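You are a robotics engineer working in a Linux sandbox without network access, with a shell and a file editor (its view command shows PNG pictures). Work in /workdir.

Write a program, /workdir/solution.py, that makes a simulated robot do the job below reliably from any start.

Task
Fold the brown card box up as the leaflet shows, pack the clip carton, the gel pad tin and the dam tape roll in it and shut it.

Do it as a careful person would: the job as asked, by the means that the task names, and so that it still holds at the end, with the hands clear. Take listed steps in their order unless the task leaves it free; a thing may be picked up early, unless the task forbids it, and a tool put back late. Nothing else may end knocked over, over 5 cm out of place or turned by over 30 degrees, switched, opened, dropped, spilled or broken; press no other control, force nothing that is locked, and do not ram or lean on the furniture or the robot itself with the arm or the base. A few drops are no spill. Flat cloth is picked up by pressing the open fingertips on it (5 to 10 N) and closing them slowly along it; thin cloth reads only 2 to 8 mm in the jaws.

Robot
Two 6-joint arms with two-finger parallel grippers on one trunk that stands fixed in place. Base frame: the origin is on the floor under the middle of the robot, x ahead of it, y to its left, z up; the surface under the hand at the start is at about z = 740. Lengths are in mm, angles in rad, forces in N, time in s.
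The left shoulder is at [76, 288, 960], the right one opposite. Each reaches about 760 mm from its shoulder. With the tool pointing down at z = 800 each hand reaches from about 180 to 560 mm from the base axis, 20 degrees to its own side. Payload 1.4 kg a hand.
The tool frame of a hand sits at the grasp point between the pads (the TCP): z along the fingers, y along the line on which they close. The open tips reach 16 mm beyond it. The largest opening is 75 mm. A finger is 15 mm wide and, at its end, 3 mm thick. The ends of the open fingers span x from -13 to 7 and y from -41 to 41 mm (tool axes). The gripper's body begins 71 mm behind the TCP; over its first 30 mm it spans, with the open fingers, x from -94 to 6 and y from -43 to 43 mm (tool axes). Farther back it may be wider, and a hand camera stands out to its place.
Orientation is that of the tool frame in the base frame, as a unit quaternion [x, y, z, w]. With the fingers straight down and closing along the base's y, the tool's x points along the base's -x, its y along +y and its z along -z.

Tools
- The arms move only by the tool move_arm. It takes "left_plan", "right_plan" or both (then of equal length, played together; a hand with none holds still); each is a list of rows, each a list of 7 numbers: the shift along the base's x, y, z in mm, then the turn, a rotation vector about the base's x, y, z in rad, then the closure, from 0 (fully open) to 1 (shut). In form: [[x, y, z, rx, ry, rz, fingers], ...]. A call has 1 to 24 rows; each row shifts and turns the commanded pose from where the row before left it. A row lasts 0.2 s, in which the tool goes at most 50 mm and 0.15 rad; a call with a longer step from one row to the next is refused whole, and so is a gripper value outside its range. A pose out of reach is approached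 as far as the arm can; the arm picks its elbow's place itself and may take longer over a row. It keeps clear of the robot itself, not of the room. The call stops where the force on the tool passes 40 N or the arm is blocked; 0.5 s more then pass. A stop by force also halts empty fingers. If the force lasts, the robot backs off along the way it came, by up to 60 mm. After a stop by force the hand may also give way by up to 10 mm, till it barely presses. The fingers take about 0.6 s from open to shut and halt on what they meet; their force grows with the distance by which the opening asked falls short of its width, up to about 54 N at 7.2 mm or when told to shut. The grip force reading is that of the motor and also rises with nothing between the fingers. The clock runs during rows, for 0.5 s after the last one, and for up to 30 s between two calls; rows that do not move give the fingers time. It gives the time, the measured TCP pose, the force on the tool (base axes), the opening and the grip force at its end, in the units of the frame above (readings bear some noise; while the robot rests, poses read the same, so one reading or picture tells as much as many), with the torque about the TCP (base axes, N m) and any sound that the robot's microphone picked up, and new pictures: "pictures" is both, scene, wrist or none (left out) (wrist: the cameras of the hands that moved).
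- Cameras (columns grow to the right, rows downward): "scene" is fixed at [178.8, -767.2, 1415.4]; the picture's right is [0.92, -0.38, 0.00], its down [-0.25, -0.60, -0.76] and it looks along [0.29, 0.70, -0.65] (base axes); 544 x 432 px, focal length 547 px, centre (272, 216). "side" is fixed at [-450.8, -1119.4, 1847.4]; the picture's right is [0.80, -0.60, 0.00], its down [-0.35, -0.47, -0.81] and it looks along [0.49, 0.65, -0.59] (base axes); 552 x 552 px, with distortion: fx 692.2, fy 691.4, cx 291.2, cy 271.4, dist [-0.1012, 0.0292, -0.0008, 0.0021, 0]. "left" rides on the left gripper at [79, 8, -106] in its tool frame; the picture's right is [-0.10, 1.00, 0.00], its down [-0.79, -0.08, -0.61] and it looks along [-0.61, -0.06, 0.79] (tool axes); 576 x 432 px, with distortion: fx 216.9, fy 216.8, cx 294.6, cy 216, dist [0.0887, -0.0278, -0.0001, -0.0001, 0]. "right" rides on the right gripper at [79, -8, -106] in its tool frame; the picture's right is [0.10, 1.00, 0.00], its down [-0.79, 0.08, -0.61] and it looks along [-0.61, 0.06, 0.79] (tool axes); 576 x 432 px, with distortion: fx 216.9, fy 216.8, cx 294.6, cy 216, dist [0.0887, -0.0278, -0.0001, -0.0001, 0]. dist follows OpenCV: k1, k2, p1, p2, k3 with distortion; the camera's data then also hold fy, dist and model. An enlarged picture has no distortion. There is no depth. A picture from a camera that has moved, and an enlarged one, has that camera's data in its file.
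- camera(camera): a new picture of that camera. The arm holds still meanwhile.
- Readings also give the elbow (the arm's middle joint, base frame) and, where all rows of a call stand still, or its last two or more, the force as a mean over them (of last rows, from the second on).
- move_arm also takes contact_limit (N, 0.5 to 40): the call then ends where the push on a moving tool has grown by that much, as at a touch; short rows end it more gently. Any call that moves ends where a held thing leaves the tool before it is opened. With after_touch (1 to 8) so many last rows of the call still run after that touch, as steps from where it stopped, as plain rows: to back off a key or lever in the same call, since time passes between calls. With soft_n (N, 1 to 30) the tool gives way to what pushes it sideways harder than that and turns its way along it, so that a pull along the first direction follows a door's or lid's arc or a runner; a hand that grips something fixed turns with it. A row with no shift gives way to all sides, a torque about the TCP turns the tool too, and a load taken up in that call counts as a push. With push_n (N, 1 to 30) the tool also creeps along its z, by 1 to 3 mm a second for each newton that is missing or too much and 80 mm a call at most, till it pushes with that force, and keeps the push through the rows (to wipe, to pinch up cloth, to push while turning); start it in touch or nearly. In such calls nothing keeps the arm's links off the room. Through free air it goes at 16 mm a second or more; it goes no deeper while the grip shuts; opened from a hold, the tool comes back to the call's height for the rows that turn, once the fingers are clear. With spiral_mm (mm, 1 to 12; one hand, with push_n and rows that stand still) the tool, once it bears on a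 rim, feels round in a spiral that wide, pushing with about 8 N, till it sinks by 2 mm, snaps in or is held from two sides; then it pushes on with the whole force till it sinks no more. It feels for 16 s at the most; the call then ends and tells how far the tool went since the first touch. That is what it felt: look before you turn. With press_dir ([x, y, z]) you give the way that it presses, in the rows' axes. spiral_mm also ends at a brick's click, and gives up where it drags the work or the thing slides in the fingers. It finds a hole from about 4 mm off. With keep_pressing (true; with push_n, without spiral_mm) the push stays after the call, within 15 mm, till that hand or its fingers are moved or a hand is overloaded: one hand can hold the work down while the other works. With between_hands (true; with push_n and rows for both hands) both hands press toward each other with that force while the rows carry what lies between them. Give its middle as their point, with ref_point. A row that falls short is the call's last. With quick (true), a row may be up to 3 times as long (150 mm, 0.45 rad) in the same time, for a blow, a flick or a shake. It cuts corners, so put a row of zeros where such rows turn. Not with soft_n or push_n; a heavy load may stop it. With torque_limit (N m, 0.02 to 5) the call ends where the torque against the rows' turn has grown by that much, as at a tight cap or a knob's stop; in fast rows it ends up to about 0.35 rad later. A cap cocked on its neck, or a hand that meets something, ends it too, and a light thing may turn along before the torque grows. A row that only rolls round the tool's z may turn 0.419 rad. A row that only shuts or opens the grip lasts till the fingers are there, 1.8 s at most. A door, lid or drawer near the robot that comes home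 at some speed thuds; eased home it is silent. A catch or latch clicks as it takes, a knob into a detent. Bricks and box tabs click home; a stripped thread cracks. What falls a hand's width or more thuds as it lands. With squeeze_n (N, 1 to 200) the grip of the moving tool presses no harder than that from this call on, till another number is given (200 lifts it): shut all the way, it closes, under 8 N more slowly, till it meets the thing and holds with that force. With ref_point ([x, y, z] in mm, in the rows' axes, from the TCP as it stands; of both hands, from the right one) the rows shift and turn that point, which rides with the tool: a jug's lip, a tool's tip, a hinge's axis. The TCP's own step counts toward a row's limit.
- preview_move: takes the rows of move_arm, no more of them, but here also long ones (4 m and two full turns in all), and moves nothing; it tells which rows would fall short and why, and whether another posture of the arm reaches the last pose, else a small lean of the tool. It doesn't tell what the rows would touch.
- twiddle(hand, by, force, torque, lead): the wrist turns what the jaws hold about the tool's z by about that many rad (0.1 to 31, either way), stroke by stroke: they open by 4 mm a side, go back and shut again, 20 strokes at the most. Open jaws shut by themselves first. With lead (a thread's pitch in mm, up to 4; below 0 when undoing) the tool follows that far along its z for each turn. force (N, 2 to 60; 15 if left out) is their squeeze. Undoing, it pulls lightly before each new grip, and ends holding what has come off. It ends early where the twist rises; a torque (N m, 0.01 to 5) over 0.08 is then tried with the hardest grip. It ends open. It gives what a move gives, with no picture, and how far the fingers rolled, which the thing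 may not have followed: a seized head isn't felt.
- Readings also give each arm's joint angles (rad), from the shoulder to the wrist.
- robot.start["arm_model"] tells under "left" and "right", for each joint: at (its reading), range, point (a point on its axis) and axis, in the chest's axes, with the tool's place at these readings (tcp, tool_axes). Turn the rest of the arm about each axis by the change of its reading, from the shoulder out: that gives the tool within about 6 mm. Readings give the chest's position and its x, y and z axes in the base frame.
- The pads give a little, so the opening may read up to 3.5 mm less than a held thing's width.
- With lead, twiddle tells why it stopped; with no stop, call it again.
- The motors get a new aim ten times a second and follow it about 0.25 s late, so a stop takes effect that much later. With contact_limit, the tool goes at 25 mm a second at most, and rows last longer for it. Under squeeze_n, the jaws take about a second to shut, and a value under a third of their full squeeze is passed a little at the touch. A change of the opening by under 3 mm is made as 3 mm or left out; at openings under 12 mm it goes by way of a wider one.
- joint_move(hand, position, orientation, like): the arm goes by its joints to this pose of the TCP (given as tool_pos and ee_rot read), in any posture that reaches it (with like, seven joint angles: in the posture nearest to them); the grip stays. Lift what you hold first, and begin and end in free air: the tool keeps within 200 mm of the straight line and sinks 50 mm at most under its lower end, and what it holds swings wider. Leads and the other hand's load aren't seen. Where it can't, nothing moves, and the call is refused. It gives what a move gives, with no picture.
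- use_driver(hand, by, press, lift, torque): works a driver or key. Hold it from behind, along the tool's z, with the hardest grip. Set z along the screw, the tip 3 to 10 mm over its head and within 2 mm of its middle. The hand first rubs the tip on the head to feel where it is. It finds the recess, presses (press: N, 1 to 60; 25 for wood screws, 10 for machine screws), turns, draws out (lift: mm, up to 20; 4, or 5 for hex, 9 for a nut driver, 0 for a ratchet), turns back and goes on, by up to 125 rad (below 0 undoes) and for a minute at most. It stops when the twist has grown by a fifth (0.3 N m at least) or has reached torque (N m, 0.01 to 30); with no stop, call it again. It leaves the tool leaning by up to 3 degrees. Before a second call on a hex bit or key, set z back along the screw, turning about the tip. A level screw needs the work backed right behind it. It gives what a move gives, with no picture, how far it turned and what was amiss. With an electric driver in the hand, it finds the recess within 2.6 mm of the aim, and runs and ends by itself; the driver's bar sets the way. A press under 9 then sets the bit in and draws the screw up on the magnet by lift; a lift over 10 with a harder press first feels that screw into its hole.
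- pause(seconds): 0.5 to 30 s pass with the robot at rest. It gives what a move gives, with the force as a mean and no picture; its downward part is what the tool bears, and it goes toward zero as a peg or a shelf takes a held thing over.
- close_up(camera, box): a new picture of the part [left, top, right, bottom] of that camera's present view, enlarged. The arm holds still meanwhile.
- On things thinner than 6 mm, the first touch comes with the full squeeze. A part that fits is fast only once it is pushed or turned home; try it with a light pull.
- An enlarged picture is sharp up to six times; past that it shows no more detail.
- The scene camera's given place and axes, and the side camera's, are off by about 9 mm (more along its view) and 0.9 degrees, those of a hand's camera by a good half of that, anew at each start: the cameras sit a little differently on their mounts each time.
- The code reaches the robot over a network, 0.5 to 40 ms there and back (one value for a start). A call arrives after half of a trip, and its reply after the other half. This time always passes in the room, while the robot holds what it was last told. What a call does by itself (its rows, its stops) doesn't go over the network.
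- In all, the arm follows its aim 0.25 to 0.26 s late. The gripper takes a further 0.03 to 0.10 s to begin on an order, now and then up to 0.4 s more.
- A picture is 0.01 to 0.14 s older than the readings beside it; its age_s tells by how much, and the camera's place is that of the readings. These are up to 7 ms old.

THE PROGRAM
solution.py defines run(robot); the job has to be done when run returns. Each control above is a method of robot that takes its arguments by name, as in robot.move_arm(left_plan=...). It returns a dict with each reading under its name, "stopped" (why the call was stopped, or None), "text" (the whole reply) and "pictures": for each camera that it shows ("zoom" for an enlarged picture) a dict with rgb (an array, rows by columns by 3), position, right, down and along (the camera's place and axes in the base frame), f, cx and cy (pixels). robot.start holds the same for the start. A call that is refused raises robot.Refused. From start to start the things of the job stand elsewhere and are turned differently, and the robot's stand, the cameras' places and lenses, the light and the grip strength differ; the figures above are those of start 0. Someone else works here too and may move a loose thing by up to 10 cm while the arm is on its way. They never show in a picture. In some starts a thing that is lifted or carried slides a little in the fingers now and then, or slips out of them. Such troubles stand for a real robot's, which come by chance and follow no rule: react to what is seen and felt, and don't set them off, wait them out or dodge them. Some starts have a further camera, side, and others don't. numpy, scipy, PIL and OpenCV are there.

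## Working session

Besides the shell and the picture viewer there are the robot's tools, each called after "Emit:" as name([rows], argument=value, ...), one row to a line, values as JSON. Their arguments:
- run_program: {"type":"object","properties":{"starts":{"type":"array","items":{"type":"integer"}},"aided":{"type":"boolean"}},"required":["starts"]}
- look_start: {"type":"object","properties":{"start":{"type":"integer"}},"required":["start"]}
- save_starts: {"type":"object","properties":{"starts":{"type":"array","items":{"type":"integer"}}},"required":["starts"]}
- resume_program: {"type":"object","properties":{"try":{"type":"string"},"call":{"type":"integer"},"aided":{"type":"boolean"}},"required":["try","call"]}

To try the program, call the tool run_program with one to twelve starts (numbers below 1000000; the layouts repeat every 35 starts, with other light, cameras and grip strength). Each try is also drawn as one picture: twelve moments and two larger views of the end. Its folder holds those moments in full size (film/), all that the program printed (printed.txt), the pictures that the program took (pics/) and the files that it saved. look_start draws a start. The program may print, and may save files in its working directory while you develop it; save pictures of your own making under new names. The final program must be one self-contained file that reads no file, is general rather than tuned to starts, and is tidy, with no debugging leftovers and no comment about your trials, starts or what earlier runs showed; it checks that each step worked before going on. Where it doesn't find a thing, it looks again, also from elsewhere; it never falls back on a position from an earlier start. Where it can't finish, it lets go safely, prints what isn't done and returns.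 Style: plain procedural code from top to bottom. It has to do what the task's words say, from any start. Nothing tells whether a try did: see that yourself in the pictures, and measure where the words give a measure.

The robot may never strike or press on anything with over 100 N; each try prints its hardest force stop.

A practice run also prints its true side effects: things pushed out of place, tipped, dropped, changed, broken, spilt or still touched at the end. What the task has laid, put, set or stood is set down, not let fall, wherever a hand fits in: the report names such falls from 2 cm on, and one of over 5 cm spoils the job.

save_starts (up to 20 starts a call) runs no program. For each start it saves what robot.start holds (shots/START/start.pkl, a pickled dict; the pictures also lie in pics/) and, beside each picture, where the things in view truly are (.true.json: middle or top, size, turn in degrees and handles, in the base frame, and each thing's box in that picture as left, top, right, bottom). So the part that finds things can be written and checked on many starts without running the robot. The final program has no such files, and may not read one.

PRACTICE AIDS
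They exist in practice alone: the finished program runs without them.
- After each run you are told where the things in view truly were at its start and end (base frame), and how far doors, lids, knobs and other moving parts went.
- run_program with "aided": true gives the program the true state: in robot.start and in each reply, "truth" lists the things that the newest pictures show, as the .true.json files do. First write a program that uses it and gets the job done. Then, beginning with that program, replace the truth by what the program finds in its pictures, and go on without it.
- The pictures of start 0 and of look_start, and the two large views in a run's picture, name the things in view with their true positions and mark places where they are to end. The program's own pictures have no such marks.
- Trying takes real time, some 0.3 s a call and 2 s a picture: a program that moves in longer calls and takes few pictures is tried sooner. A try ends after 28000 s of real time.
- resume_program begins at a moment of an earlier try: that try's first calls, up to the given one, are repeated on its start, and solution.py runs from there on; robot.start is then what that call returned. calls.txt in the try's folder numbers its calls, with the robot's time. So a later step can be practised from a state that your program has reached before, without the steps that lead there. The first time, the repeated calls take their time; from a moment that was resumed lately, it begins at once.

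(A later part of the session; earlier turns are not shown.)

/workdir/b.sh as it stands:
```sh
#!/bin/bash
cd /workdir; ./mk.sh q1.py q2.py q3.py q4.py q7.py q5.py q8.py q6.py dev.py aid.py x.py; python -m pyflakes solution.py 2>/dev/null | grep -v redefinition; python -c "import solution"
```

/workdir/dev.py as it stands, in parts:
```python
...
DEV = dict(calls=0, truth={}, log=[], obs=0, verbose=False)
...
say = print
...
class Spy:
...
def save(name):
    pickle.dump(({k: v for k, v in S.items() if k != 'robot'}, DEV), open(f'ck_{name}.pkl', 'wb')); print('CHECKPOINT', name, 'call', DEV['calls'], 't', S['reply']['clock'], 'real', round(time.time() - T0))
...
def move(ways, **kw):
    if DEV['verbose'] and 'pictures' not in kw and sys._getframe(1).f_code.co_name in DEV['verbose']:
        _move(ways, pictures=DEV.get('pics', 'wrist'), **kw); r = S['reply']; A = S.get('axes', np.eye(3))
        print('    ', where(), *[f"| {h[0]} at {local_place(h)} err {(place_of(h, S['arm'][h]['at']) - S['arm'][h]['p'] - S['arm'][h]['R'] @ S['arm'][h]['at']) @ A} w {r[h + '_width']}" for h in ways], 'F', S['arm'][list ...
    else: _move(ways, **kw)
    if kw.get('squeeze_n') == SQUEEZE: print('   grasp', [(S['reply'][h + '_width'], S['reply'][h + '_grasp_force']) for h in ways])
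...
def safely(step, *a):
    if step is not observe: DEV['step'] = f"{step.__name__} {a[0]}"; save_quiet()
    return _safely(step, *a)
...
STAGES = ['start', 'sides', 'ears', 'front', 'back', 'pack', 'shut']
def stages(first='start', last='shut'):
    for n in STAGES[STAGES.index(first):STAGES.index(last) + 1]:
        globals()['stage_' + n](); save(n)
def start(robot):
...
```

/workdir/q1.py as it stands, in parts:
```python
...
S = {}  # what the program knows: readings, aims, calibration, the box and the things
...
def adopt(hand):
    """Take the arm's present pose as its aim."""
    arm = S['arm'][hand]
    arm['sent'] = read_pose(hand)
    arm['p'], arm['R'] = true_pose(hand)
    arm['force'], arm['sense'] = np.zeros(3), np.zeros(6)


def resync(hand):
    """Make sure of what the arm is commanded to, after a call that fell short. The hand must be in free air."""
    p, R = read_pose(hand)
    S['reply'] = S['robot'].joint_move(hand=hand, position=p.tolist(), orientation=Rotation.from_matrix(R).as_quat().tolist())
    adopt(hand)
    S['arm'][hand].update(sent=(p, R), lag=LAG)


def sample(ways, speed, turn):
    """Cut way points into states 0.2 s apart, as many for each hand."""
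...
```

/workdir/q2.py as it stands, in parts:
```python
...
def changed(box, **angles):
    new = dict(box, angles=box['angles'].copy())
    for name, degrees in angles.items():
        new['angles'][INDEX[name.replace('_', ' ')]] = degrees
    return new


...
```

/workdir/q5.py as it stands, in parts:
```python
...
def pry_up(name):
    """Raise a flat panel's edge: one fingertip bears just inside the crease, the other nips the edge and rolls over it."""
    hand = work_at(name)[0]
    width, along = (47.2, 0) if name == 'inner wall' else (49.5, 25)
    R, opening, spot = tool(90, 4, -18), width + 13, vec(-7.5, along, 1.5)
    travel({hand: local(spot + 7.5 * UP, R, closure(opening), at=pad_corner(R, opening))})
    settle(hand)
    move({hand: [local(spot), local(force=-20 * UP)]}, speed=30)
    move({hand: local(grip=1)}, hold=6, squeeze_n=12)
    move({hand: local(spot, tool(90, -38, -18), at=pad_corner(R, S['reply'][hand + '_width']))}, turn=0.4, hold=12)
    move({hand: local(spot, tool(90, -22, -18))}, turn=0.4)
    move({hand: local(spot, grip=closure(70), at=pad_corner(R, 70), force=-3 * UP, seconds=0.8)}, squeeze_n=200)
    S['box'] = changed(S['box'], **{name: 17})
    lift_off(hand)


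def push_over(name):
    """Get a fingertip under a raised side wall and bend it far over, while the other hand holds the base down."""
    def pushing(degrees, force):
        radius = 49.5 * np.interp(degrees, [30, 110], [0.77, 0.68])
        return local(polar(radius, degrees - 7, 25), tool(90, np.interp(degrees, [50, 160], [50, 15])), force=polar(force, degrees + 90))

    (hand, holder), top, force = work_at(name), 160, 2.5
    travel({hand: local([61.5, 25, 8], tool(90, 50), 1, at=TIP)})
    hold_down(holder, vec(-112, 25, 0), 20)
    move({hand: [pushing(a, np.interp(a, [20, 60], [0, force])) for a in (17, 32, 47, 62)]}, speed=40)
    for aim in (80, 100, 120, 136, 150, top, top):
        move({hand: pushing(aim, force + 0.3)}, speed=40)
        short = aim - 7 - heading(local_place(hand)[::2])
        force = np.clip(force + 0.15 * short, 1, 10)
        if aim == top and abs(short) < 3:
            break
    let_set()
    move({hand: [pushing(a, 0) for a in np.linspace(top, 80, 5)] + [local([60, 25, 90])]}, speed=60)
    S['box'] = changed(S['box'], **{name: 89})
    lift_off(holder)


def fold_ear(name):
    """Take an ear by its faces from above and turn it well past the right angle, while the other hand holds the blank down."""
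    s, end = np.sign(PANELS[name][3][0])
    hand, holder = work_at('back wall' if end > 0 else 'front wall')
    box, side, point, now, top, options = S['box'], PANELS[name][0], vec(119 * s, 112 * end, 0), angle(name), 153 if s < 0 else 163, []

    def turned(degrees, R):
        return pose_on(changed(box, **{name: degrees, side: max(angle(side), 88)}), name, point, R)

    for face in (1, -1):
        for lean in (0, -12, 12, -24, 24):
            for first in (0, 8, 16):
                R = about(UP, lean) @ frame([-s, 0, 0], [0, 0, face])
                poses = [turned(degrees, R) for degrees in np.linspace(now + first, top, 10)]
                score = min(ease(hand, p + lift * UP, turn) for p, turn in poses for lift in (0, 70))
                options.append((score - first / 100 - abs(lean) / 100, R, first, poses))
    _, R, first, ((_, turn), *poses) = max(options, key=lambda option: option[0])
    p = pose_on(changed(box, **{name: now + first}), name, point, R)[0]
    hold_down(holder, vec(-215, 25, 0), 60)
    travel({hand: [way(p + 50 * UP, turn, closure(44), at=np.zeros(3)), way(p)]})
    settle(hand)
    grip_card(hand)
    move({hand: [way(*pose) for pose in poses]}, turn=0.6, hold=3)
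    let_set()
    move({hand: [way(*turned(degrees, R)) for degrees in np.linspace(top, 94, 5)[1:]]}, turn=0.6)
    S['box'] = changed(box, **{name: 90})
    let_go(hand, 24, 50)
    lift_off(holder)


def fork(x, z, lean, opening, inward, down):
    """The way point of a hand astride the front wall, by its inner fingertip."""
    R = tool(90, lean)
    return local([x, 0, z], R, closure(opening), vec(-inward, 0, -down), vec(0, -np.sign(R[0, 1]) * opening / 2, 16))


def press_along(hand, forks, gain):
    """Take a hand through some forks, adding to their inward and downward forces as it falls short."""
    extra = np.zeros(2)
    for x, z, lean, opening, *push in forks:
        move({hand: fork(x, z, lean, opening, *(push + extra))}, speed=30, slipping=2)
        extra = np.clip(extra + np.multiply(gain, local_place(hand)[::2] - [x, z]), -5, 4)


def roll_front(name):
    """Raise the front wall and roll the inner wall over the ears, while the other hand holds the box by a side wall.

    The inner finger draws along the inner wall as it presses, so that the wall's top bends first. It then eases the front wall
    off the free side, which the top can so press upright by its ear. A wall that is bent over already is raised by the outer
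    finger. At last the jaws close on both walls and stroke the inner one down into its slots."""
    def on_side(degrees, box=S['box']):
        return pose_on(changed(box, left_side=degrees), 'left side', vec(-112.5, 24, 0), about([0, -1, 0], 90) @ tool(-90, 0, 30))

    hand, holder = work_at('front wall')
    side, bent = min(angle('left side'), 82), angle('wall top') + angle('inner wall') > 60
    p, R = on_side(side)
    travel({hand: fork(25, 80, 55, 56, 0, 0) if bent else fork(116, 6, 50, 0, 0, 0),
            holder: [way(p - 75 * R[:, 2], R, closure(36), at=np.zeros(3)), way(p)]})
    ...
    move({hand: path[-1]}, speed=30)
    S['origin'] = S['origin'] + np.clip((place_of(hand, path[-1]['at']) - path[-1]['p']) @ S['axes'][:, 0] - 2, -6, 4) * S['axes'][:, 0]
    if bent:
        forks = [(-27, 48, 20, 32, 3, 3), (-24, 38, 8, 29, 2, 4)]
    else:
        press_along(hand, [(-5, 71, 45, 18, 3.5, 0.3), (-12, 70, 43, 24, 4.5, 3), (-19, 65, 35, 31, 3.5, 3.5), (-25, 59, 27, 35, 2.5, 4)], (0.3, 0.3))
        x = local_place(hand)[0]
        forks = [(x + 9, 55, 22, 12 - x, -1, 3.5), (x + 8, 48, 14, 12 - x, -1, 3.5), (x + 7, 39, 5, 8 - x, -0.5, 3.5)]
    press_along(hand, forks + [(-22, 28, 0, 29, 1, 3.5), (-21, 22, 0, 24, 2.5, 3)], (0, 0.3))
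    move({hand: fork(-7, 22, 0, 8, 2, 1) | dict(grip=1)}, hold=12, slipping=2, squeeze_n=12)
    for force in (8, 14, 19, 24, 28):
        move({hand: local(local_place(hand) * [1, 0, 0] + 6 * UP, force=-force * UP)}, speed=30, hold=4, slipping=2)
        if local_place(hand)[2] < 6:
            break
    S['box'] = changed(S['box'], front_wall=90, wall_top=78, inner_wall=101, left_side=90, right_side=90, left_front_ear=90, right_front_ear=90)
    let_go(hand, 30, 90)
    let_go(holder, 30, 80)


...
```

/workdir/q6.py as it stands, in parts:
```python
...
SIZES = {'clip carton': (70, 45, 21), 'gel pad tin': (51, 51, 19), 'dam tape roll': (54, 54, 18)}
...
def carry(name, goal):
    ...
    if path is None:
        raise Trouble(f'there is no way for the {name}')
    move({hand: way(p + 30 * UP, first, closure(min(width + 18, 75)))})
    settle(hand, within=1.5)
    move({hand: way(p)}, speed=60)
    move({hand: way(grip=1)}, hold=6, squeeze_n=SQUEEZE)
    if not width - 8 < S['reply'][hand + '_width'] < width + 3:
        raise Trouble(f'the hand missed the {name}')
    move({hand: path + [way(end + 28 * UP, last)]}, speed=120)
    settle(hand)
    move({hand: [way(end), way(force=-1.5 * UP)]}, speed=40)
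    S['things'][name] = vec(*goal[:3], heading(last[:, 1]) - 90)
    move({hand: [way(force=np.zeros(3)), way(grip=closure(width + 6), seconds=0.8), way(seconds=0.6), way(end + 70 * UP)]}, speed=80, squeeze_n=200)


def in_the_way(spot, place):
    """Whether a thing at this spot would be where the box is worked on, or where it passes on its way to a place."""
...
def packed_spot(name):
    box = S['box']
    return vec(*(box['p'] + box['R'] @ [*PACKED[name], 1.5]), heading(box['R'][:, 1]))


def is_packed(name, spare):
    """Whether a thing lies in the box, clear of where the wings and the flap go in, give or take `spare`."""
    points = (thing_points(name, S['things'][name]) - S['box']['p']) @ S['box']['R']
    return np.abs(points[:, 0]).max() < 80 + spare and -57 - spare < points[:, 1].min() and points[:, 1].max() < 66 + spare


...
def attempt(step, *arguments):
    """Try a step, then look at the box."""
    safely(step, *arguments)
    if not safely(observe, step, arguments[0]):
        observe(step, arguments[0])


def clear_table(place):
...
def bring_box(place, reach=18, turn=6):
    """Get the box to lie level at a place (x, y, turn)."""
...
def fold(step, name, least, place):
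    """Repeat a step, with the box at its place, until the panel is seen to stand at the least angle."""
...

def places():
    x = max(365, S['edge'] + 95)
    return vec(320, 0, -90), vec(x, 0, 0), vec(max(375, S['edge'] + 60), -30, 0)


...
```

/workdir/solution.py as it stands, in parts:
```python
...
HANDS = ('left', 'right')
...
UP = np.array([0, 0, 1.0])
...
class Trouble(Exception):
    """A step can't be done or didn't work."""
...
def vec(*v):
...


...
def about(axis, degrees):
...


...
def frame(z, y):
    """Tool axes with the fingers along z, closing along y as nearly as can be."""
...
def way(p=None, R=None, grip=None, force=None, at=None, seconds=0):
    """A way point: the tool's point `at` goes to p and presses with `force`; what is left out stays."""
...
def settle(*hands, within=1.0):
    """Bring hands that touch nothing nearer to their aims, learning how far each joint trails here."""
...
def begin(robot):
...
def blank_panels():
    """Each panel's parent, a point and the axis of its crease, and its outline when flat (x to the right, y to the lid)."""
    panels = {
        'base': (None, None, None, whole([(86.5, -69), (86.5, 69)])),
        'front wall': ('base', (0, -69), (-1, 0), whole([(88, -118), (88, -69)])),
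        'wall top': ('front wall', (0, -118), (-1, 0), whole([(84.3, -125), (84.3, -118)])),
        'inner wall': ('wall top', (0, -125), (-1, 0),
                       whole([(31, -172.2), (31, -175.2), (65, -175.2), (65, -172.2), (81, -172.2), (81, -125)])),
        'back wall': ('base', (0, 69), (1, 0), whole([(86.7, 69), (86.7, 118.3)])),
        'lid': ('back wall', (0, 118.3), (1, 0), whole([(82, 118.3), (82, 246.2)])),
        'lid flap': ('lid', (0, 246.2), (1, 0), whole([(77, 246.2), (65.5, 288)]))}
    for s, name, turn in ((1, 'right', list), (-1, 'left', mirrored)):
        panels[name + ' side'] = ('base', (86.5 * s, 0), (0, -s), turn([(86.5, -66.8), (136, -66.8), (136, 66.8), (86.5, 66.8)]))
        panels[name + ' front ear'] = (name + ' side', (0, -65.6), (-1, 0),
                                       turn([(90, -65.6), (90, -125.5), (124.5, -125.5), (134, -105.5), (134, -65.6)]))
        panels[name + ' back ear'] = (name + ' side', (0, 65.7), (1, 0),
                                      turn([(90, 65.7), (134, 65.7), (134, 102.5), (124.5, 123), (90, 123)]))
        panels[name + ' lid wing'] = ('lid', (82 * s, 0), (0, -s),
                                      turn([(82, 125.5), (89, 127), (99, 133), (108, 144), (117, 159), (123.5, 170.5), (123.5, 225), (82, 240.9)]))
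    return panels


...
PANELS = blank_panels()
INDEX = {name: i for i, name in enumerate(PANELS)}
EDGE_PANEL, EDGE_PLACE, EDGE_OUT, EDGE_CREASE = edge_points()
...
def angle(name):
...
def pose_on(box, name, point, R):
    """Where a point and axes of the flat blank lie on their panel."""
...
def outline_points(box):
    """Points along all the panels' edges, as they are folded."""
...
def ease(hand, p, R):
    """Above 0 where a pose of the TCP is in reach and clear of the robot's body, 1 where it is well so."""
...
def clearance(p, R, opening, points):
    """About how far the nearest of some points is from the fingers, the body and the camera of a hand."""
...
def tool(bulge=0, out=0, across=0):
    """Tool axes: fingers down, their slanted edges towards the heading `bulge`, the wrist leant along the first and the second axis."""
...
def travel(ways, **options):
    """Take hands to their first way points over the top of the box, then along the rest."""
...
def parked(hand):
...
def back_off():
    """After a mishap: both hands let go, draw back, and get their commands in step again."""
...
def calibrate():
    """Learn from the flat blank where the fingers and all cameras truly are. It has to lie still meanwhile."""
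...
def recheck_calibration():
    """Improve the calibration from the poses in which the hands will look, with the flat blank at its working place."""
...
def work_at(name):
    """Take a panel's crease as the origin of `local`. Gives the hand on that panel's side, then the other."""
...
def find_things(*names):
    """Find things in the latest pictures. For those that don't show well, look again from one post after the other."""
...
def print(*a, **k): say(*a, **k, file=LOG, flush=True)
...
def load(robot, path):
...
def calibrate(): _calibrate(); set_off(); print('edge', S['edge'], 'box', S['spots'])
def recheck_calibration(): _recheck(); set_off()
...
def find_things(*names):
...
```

```bash
cd /workdir && python - <<'E'
s=open('q5.py').read()
a=s.index("    press_along(hand, forks + "); b=s.index("    S['box'] = changed(S['box'], front_wall=90, wall_top=78")
s=s[:a]+'''    press_along(hand, forks + [(-22, 28, 0, 29, 1, 3.5), (-21, 17, 0, 25, 2, 3.5), (-19, 13, 0, 21, 2.5, 3)], (0, 0.3))
    move({hand: fork(-7, 13, 0, 8, 2, 2) | dict(grip=1)}, hold=8, slipping=2)
'''+s[b:]
s=s.replace("At last the jaws close on both walls and stroke the inner one down into its slots.","At last the jaws close on both walls, which takes the tabs to their slots.")
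open('q5.py','w').write(s)
E
for d in 073_start12 073_start4 073_start8 073_start1 074_start12; do echo $d; sed -n '/CHECKPOINT sides/,/CHECKPOINT ears/p' runs/$d/log.txt | grep -v "^     " | cut -c1-150 | grep -v CHECKP | sed 's/fold_ear//' | paste - - ; done
```

```text
073_start12
> 154 shift_by_side [358.   0.   0.] t 425	  seen #14 0.79 354 4 -0.5  | err 0.9 1.0 -0.2 
> 161  left back ear t 450	  seen #15 0.84 355 4 -0.1 lbe=90 | err 1.3 0.4 -0.4 
> 179  right back ear t 500	  seen #16 0.85 349 3 2.7 rbe=86 | err 1.3 1.1 -0.1 
> 198  left front ear t 555	  seen #17 0.85 347 3 2.3 lfe=90 | err 1.3 0.9 -0.2 
> 214  right front ear t 605	  seen #18 0.88 338 6 -2.3 rfe=86 | err 1.0 0.7 -0.3 
073_start4
> 152 shift_by_side [358.   0.   0.] t 425	  seen #14 0.86 357 2 -1.2  | err 0.5 0.2 0.6 
> 159  left back ear t 450	  seen #15 0.85 357 2 -0.9 lbe=90 | err 0.8 0.4 0.8 
> 177  right back ear t 500	  seen #16 0.84 352 1 1.7 rbe=88 | err 0.8 0.4 0.5 
> 196  left front ear t 555	  seen #17 0.85 352 1 1.5 lfe=89 | err 0.8 0.9 0.3 
> 214  right front ear t 606	  seen #18 0.84 343 3 -3.4 rs=78 rfe=83 | err 0.9 0.6 0.7 
> 231  right front ear t 658	  seen #19 0.81 342 3 -3.6 rs=81 rfe=90 | err 1.0 0.5 0.8 
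073_start8
> 152 shift_by_side [358.   0.   0.] t 439	  seen #15 0.87 356 -3 -1.4  | err 1.4 -0.2 0.0 
> 159  left back ear t 464	  seen #16 0.89 356 -3 -1.3 lbe=89 | err 1.2 0.0 0.2 
> 176  right back ear t 514	  seen #17 0.88 346 -4 3.0 rs=77 rbe=83 | err 0.9 -0.3 0.1 
> 194  right back ear t 568	  seen #18 0.89 345 -4 3.3 rs=79 rbe=90 | err 0.8 -0.3 0.0 
> 209  left front ear t 616	  seen #19 0.89 345 -4 3.2 lfe=93 | err 0.9 -0.4 0.0 
> 227  right front ear t 667	  seen #20 0.88 334 -2 -2.5 rs=75 rfe=82 | err 0.7 -0.3 0.4 
> 246 shift_by_side [358.   0.   0.] t 722	  seen #21 0.89 358 1 -0.0  | err 1.2 -0.5 0.3 
> 254  right front ear t 745	  seen #22 0.89 358 0 -0.4 rs=80 rfe=91 | err 1.0 -0.0 0.4 
073_start1
> 198 shift_by_side [358.   0.   0.] t 541	  seen #19 0.82 356 -4 -1.7  | err 0.9 0.0 0.0 
> 205  left back ear t 566	  seen #20 0.84 355 -4 -1.3 lbe=90 | err 1.1 -0.3 0.2 
> 223  right back ear t 617	  seen #21 0.84 343 -5 4.2 rs=77 rbe=83 | err 1.1 0.0 0.1 
> 241  right back ear t 670	  seen #22 0.89 329 -10 10.1 rs=67 | err 0.7 -0.3 0.4 
> 256 shift_by_side [358.   0.   0.] t 719	  seen #23 0.85 356 -0 0.5  | err 0.4 0.2 0.2 
> 264  right back ear t 743	  seen #24 0.82 355 -0 0.9 rs=75 rbe=90 | err 1.1 -0.1 -0.0 fw:0(-7)
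> 281  left front ear t 793	  seen #25 0.80 355 -1 0.6 lfe=93 | err 0.6 -0.8 0.3 fw:0(-4)
> 297  right front ear t 842	  seen #26 0.80 345 0 -4.8 rfe=82 | err 0.6 -0.3 0.2 fw:0(-6)
> 314  right front ear t 895	  seen #27 0.83 342 1 -6.0 rs=79 rfe=87 | err 1.0 -0.1 0.2 
074_start12
> 154 shift_by_side [358.   0.   0.] t 425	  seen #14 0.67 358 5 -0.5  | err 1.1 1.0 -0.2 rfe:0(-10) rbe:0(-10) lfe:0(-8) lbe:0(-8)
> 161  left back ear t 450	  seen #15 0.71 357 5 -0.2 lbe=89 | err 1.0 0.6 -0.5 rfe:0(-10) rbe:0(-10) lfe:0(-8)
> 176  right back ear t 498	  seen #16 0.75 350 2 3.6 rbe=85 | err 1.4 0.4 -0.3 rfe:0(-10) lfe:0(-8)
> 195  left front ear t 555	  seen #17 0.79 349 2 3.5 lfe=93 | err 1.3 0.5 -0.1 rfe:0(-10)
> 210  right front ear t 603	  seen #18 0.87 343 4 0.4 rfe=87 | err 1.4 0.7 -0.1 
```

```bash
cd /workdir && sed -n '/CHECKPOINT sides/,/CHECKPOINT ears/p' runs/074_start12/log.txt | grep -E "^     |^>" | cut -c1-200 | sed 's/^ *//' | sed -n '1,16p'
```

```text
> 154 shift_by_side [358.   0.   0.] t 425
> 161 fold_ear left back ear t 450
fold_ear:1200 | l at [-48.  -64.2  34.9] err [-3.4  2.4  1.7] w 1.9 F [0. 0. 0.] gap 74  T 169  [354.0, 3.0, 742.0] 0.0 1 fw=-2.5 iw=1.3 lbe=152.5 ls=87.3
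fold_ear:1202 | l at [ -8.2 -37.2  35.3] err [-1.7  4.3  1.2] w 1.9 F [0. 0. 0.] gap 136  T 171  [355.0, 4.0, 742.0] 0.0 0 fw=-1.0 lbe=95.0
> 176 fold_ear right back ear t 498
fold_ear:1200 | l at [-42.8  55.6  35.7] err [  4.8 -18.5   2.7] w 3.0 F [0. 0. 0.] gap 67  T 188  [347.0, 1.0, 742.0] 4.0 1 fw=0.7 lbe=90.6 ls=85.4 rbe=143.7
fold_ear:1202 | l at [-5.1 33.  38.7] err [ 1.4 -8.5  4.6] w 2.2 F [0. 0. 0.] gap 151  T 190  [346.0, 1.0, 742.0] 4.0 1 rbe=90.2 rs=84.0
> 195 fold_ear left front ear t 555
fold_ear:1200 | r at [-44.8 -65.4  34.4] err [-0.   1.2  1.1] w 1.9 F [0. 0. 0.] gap 76  T 203  [346.0, 1.0, 742.0] 4.0 1 lfe=152.8 ls=88.0 rbe=85.7
fold_ear:1202 | r at [ -6.  -39.1  33.8] err [ 0.6  2.2 -0.3] w 1.9 F [0. 0. 0.] gap 138  T 205  [346.0, 1.0, 742.0] 4.0 0 lfe=95.1
> 210 fold_ear right front ear t 603
fold_ear:1200 | r at [-37.   57.7  36.6] err [ 10.8 -16.3   3.7] w 3.2 F [0. 0. 0.] gap 73  T 221  [340.0, 2.0, 743.0] 1.0 1 lfe=90.6 ls=85.7 rfe=142.9 rs=85.7
fold_ear:1202 | r at [-3.1 37.3 39.4] err [ 3.6 -4.1  5.3] w 2.2 F [0. 0. 0.] gap 154  T 223  [340.0, 2.0, 742.0] 1.0 1 rfe=91.1 rs=84.1
```

```bash
cd /workdir && ./b.sh; cat > t.py <<'E'
from solution import *
import pickle
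s,d=pickle.load(open('runs/074_start12/ck_176.pkl','rb')); S.update(s)
for name in ('left back ear','right back ear','left front ear','right front ear'):
  s, end = np.sign(PANELS[name][3][0])
  hand, holder = work_at('back wall' if end > 0 else 'front wall')
  for depth,far in ((119,112),(126,112),(126,115)):
    box, side, point, now, top, options = S['box'], PANELS[name][0], vec(depth * s, far * end, 0), 0, 153, []
    def turned(degrees, R):
        return pose_on(changed(box, **{name: degrees, side: 88}), name, point, R)
    for face in (1, -1):
        for lean in (0, -12, 12, -24, 24):
            for first in (0, 8, 16):
                R = about(UP, lean) @ frame([-s, 0, 0], [0, 0, face])
                poses = [turned(degrees, R) for degrees in np.linspace(now + first, top, 10)]
                score = min(ease(hand, p + lift * UP, turn) for p, turn in poses for lift in (0, 70))
                pts=outline_points(changed(box,**{side:88}))[EDGE_PANEL==INDEX[side]]
                mx=max(a for a in range(100,170) if clearance(*turned(a,R),3,pts)>1.5)
                options.append((round(score - first / 100 - abs(lean) / 100,2), face,lean, first, mx))
    print(name,depth,far,[tuple(map(float,o)) for o in sorted(options,reverse=True)[:4]])
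E
python t.py
```

```text
Traceback (most recent call last):
  File "/workdir/t.py", line 18, in <module>
    mx=max(a for a in range(100,170) if clearance(*turned(a,R),3,pts)>1.5)
ValueError: max() iterable argument is empty
```

```bash
cd /workdir && sed -i 's/mx=max(a for a in range(100,170) if clearance(\*turned(a,R),3,pts)>1.5)/mx=max([a for a in range(100,170) if clearance(*turned(a,R),3,pts)>1.5],default=0)/' t.py && python t.py
```

```text
left back ear 119 112 [(0.72, -1.0, 0.0, 16.0, 161.0), (0.59, -1.0, -12.0, 16.0, 163.0), (0.55, -1.0, -12.0, 8.0, 163.0), (0.28, -1.0, 0.0, 8.0, 161.0)]
left back ear 126 112 [(0.72, -1.0, 0.0, 16.0, 163.0), (0.55, -1.0, -12.0, 8.0, 165.0), (0.52, -1.0, -12.0, 16.0, 165.0), (0.28, -1.0, 0.0, 8.0, 163.0)]
left back ear 126 115 [(0.75, -1.0, 0.0, 16.0, 165.0), (0.57, -1.0, -12.0, 8.0, 165.0), (0.49, -1.0, -12.0, 16.0, 165.0), (0.32, -1.0, 0.0, 8.0, 165.0)]
right back ear 119 112 [(1.0, -1.0, 0.0, 0.0, 148.0), (0.92, -1.0, 0.0, 8.0, 148.0), (0.84, -1.0, 0.0, 16.0, 148.0), (0.81, -1.0, 12.0, 0.0, 155.0)]
right back ear 126 112 [(1.0, -1.0, 0.0, 0.0, 155.0), (0.92, -1.0, 0.0, 8.0, 155.0), (0.84, -1.0, 0.0, 16.0, 155.0), (0.73, -1.0, 12.0, 0.0, 158.0)]
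right back ear 126 115 [(1.0, -1.0, 0.0, 0.0, 156.0), (0.92, -1.0, 0.0, 8.0, 156.0), (0.84, -1.0, 0.0, 16.0, 156.0), (0.72, -1.0, 12.0, 0.0, 160.0)]
left front ear 119 112 [(0.72, 1.0, 12.0, 16.0, 163.0), (0.58, 1.0, 0.0, 16.0, 161.0), (0.4, 1.0, 12.0, 8.0, 163.0), (0.14, 1.0, 0.0, 8.0, 161.0)]
left front ear 126 112 [(0.66, 1.0, 12.0, 16.0, 165.0), (0.58, 1.0, 0.0, 16.0, 163.0), (0.39, 1.0, 12.0, 8.0, 165.0), (0.13, 1.0, 0.0, 8.0, 163.0)]
left front ear 126 115 [(0.63, 1.0, 12.0, 16.0, 165.0), (0.62, 1.0, 0.0, 16.0, 165.0), (0.43, 1.0, 12.0, 8.0, 165.0), (0.17, 1.0, 0.0, 8.0, 165.0)]
right front ear 119 112 [(1.0, 1.0, 0.0, 0.0, 148.0), (0.92, 1.0, 0.0, 8.0, 148.0), (0.88, 1.0, -12.0, 0.0, 155.0), (0.84, 1.0, 0.0, 16.0, 148.0)]
right front ear 126 112 [(1.0, 1.0, 0.0, 0.0, 156.0), (0.92, 1.0, 0.0, 8.0, 156.0), (0.88, 1.0, -12.0, 0.0, 159.0), (0.84, 1.0, 0.0, 16.0, 156.0)]
right front ear 126 115 [(1.0, 1.0, 0.0, 0.0, 156.0), (0.92, 1.0, 0.0, 8.0, 156.0), (0.87, 1.0, -12.0, 0.0, 160.0), (0.84, 1.0, 0.0, 16.0, 156.0)]
```

```bash
cd /workdir && nproc && python - <<'E'
s=open('q5.py').read()
s=s.replace("work_at(name), 160, 2.5","work_at(name), 150, 2.5").replace("(80, 100, 120, 136, 150, top, top)","(80, 100, 120, 136, top, top, top)").replace("**{name: 89})","**{name: 83})")
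s=s.replace("vec(119 * s, 112 * end, 0), angle(name), 153 if s < 0 else 163, []","vec(126 * s, 114 * end, 0), angle(name), 154, []")
s=s.replace("""    width, along = (47.2, 0) if name == 'inner wall' else (49.5, 25)
    R, opening, spot = tool(90, 4, -18), width + 13, vec(-7.5, along, 1.5)
""","""    R, opening, spot = tool(90, 4, -18), 62.5, vec(-7.5, 25, 1.5)
""").replace("Raise a flat panel's edge","Raise a flat side wall's edge")
open('q5.py','w').write(s)

s=open('q6.py').read()
s=s.replace('''    move({hand: path + [way(end + 28 * UP, last)]}, speed=120)
    settle(hand)
''','''    try:
        move({hand: path + [way(end + 28 * UP, last)]}, speed=120)
        settle(hand)
    except Trouble:
        if S['reply'][hand + '_width'] > width - 8:
            travel({hand: way(p, first, at=np.zeros(3))}, speed=100)
        raise
''')
a=s.index('def places():')
s=s[:a]+'''def place_for(work):
    """Where the box is to lie (x, y, turn) for a part of the work: in easy reach, and far enough from the table's edge."""
    x, y, turn, room = {'sides': (320, 0, -90, 0), 'ears': (358, 0, 0, 0), 'walls': (365, 0, 0, 95), 'left wing': (440, -150, 5, 0),
                        'right wing': (400, -120, 20, 0), 'lid': (375, -30, 0, 60)}[work]
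    return vec(max(x, S['edge'] + room) if room else x, y, turn)


def make_room():
    calibrate()
    clear_table(place_for('sides'))
    bring_box(place_for('sides'), 12, 5)
    recheck_calibration()


def fold_sides():
    for name in ('left side', 'right side'):
        fold(pry_up, name, 11, place_for('sides'))
        fold(push_over, name, 76, place_for('sides'))


def fold_ears():
    for name in ('left back ear', 'right back ear', 'left front ear', 'right front ear'):
        fold(fold_ear, name, 83, place_for('ears'))


def fold_front():
    for _ in range(3):
        fold(roll_front, 'front wall', 80, place_for('walls'))
        bring_box(place_for('walls'))
        attempt(press_tabs, 'wall top')
        if S['locked']:
            return
    if angle('front wall') < 80:
        raise Trouble('the front wall does not stay up')
    print('The front wall stands, but its tabs were not heard to click.')


def fold_lid():
    fold(raise_back, 'back wall', 25, place_for('walls'))
    fold(fold_wing, 'left lid wing', 82, place_for('left wing'))
    fold(fold_wing, 'right lid wing', 82, place_for('right wing'))
    attempt(shift_by_front, place_for('lid'))
    fold(fold_flap, 'lid flap', 55, place_for('lid'))


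def pack():
    """Carry one thing after the other into the box, until all are seen to lie in it."""
    tries = dict.fromkeys(SIZES, 0)
    while True:
        bring_box(place_for('lid'))
        for name in SIZES:
            find_things(name)
            if not is_packed(name, 6 * max(tries[name] - 1, 0)):
                break
        else:
            return
        if tries[name] == 5:
            raise Trouble(f'the {name} is not packed')
        tries[name] += 1
        attempt(carry, name, packed_spot(name))


def shut():
    fold(shut_lid, 'lid', 86, place_for('lid'))


JOB = [('making room for the box', make_room), ('folding the sides up', fold_sides), ('folding the ears in', fold_ears),
       ('rolling the front wall', fold_front), ('folding the back wall, the wings and the flap', fold_lid), ('packing', pack), ('shutting the lid', shut)]


def run(robot):
    begin(robot)
    for i, (_, part) in enumerate(JOB):
        try:
            part()
        except (Trouble, robot.Refused) as trouble:
            print(f'Giving up, as {trouble}. Not done:', ', '.join(words for words, _ in JOB[i:]))
            back_off()
            break
    else:
        print('The box is folded, packed and shut.')
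    safely(travel, {h: parked(h) for h in HANDS})
'''
open('q6.py','w').write(s)

s=open('dev.py').read()
s=s.replace('''    for n in STAGES[STAGES.index(first):STAGES.index(last) + 1]:
        globals()['stage_' + n](); save(n)''','''    for i in range(STAGES.index(first), STAGES.index(last) + 1):
        JOB[i][1](); save(STAGES[i])''')
s=s.replace('''    if step is not observe: DEV['step'] =''','''    if step not in (observe, travel): DEV['step'] =''')
s+='''_run = run
def full(robot):
    try: _run(Spy(robot))
    finally: say([l.strip()[:150] for l in open('log.txt') if l.startswith(('Giving', 'The '))], 'drawn back', sum(l.startswith('Drawing') for l in open('log.txt')))
'''
open('dev.py','w').write(s)
E
cat > x.py <<'E'
def run(robot):
    full(robot)
E
./b.sh; grep -n "places()" solution.py
```

```text
2
```

```bash
cd /workdir && python - <<'E'
s=open('q1.py').read()
s=s.replace('''    S['reply'] = S['robot'].joint_move(hand=hand, position=p.tolist(), orientation=Rotation.from_matrix(R).as_quat().tolist())
    adopt(hand)
''','''    try:
        S['reply'] = S['robot'].joint_move(hand=hand, position=p.tolist(), orientation=Rotation.from_matrix(R).as_quat().tolist())
    except S['robot'].Refused as refusal:
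        print(f'The {hand} arm stays as it is: {refusal}')
    adopt(hand)
''')
open('q1.py','w').write(s)
E
./b.sh
cat > sm.py <<'E'
import sys,glob,re
for d in sorted(sum([glob.glob(f'/workdir/runs/{a}*') for a in sys.argv[1:]],[])):
    L=open(d+'/log.txt').read().split('\n'); out=[]; steps=[]; prev=None
    for i,l in enumerate(L):
        l=l.strip()
        if l.startswith('>'):
            w=l.split(); cur=' '.join(w[2:-2]); call=w[1]; steps.append(cur)
            if cur==prev and not cur.startswith('slide'): out.append(f'again {call} {cur[:40]} after: {last[:110]}')
            prev=cur
        elif l.startswith('seen'):
            last=l; m=re.search(r'err (\S+) (\S+) (\S+)(.*)',l)
            if float(l.split()[2])<0.5 or m and (abs(float(m[1]))>3.5 or abs(float(m[2]))>3.5 or abs(float(m[3]))>1.6 or any(abs(int(a)-int(b))>9 for a,b in re.findall(r':(-?\d+)\((-?\d+)\)',m[4]))): out.append(f'{call} {cur[:24]}: {l[:150]}')
        elif l.startswith(('found','hover')):
            last=l
            if any(abs(int(a))>5 or abs(int(b))>5 or abs(int(c))>6 for a,b,c in re.findall(r'err (-?\d+) (-?\d+) (-?\d+)',l)) and l.startswith('hover') or 'TILT' in l or any(abs(int(a))>14 or abs(int(b))>14 for a,b,c in re.findall(r'err (-?\d+) (-?\d+) (-?\d+)',l)): out.append(l[:170])
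        elif l.startswith('STOP'):
            if 'press_along' not in l or 'left the tool' not in l: out.append(re.sub(r'\(the readings.*|; the commanded.*','',l)[:150])
        elif l.startswith(('Drawing','Giving','The ')) and 'cut short' not in l: out.append(l[:150])
    print('==',d.split('/')[-1],len(steps),'steps; last:',prev,'|',last[:120] if steps else ''); print('\n'.join('  '+o for o in out))
E
```

```text
(no output)
```

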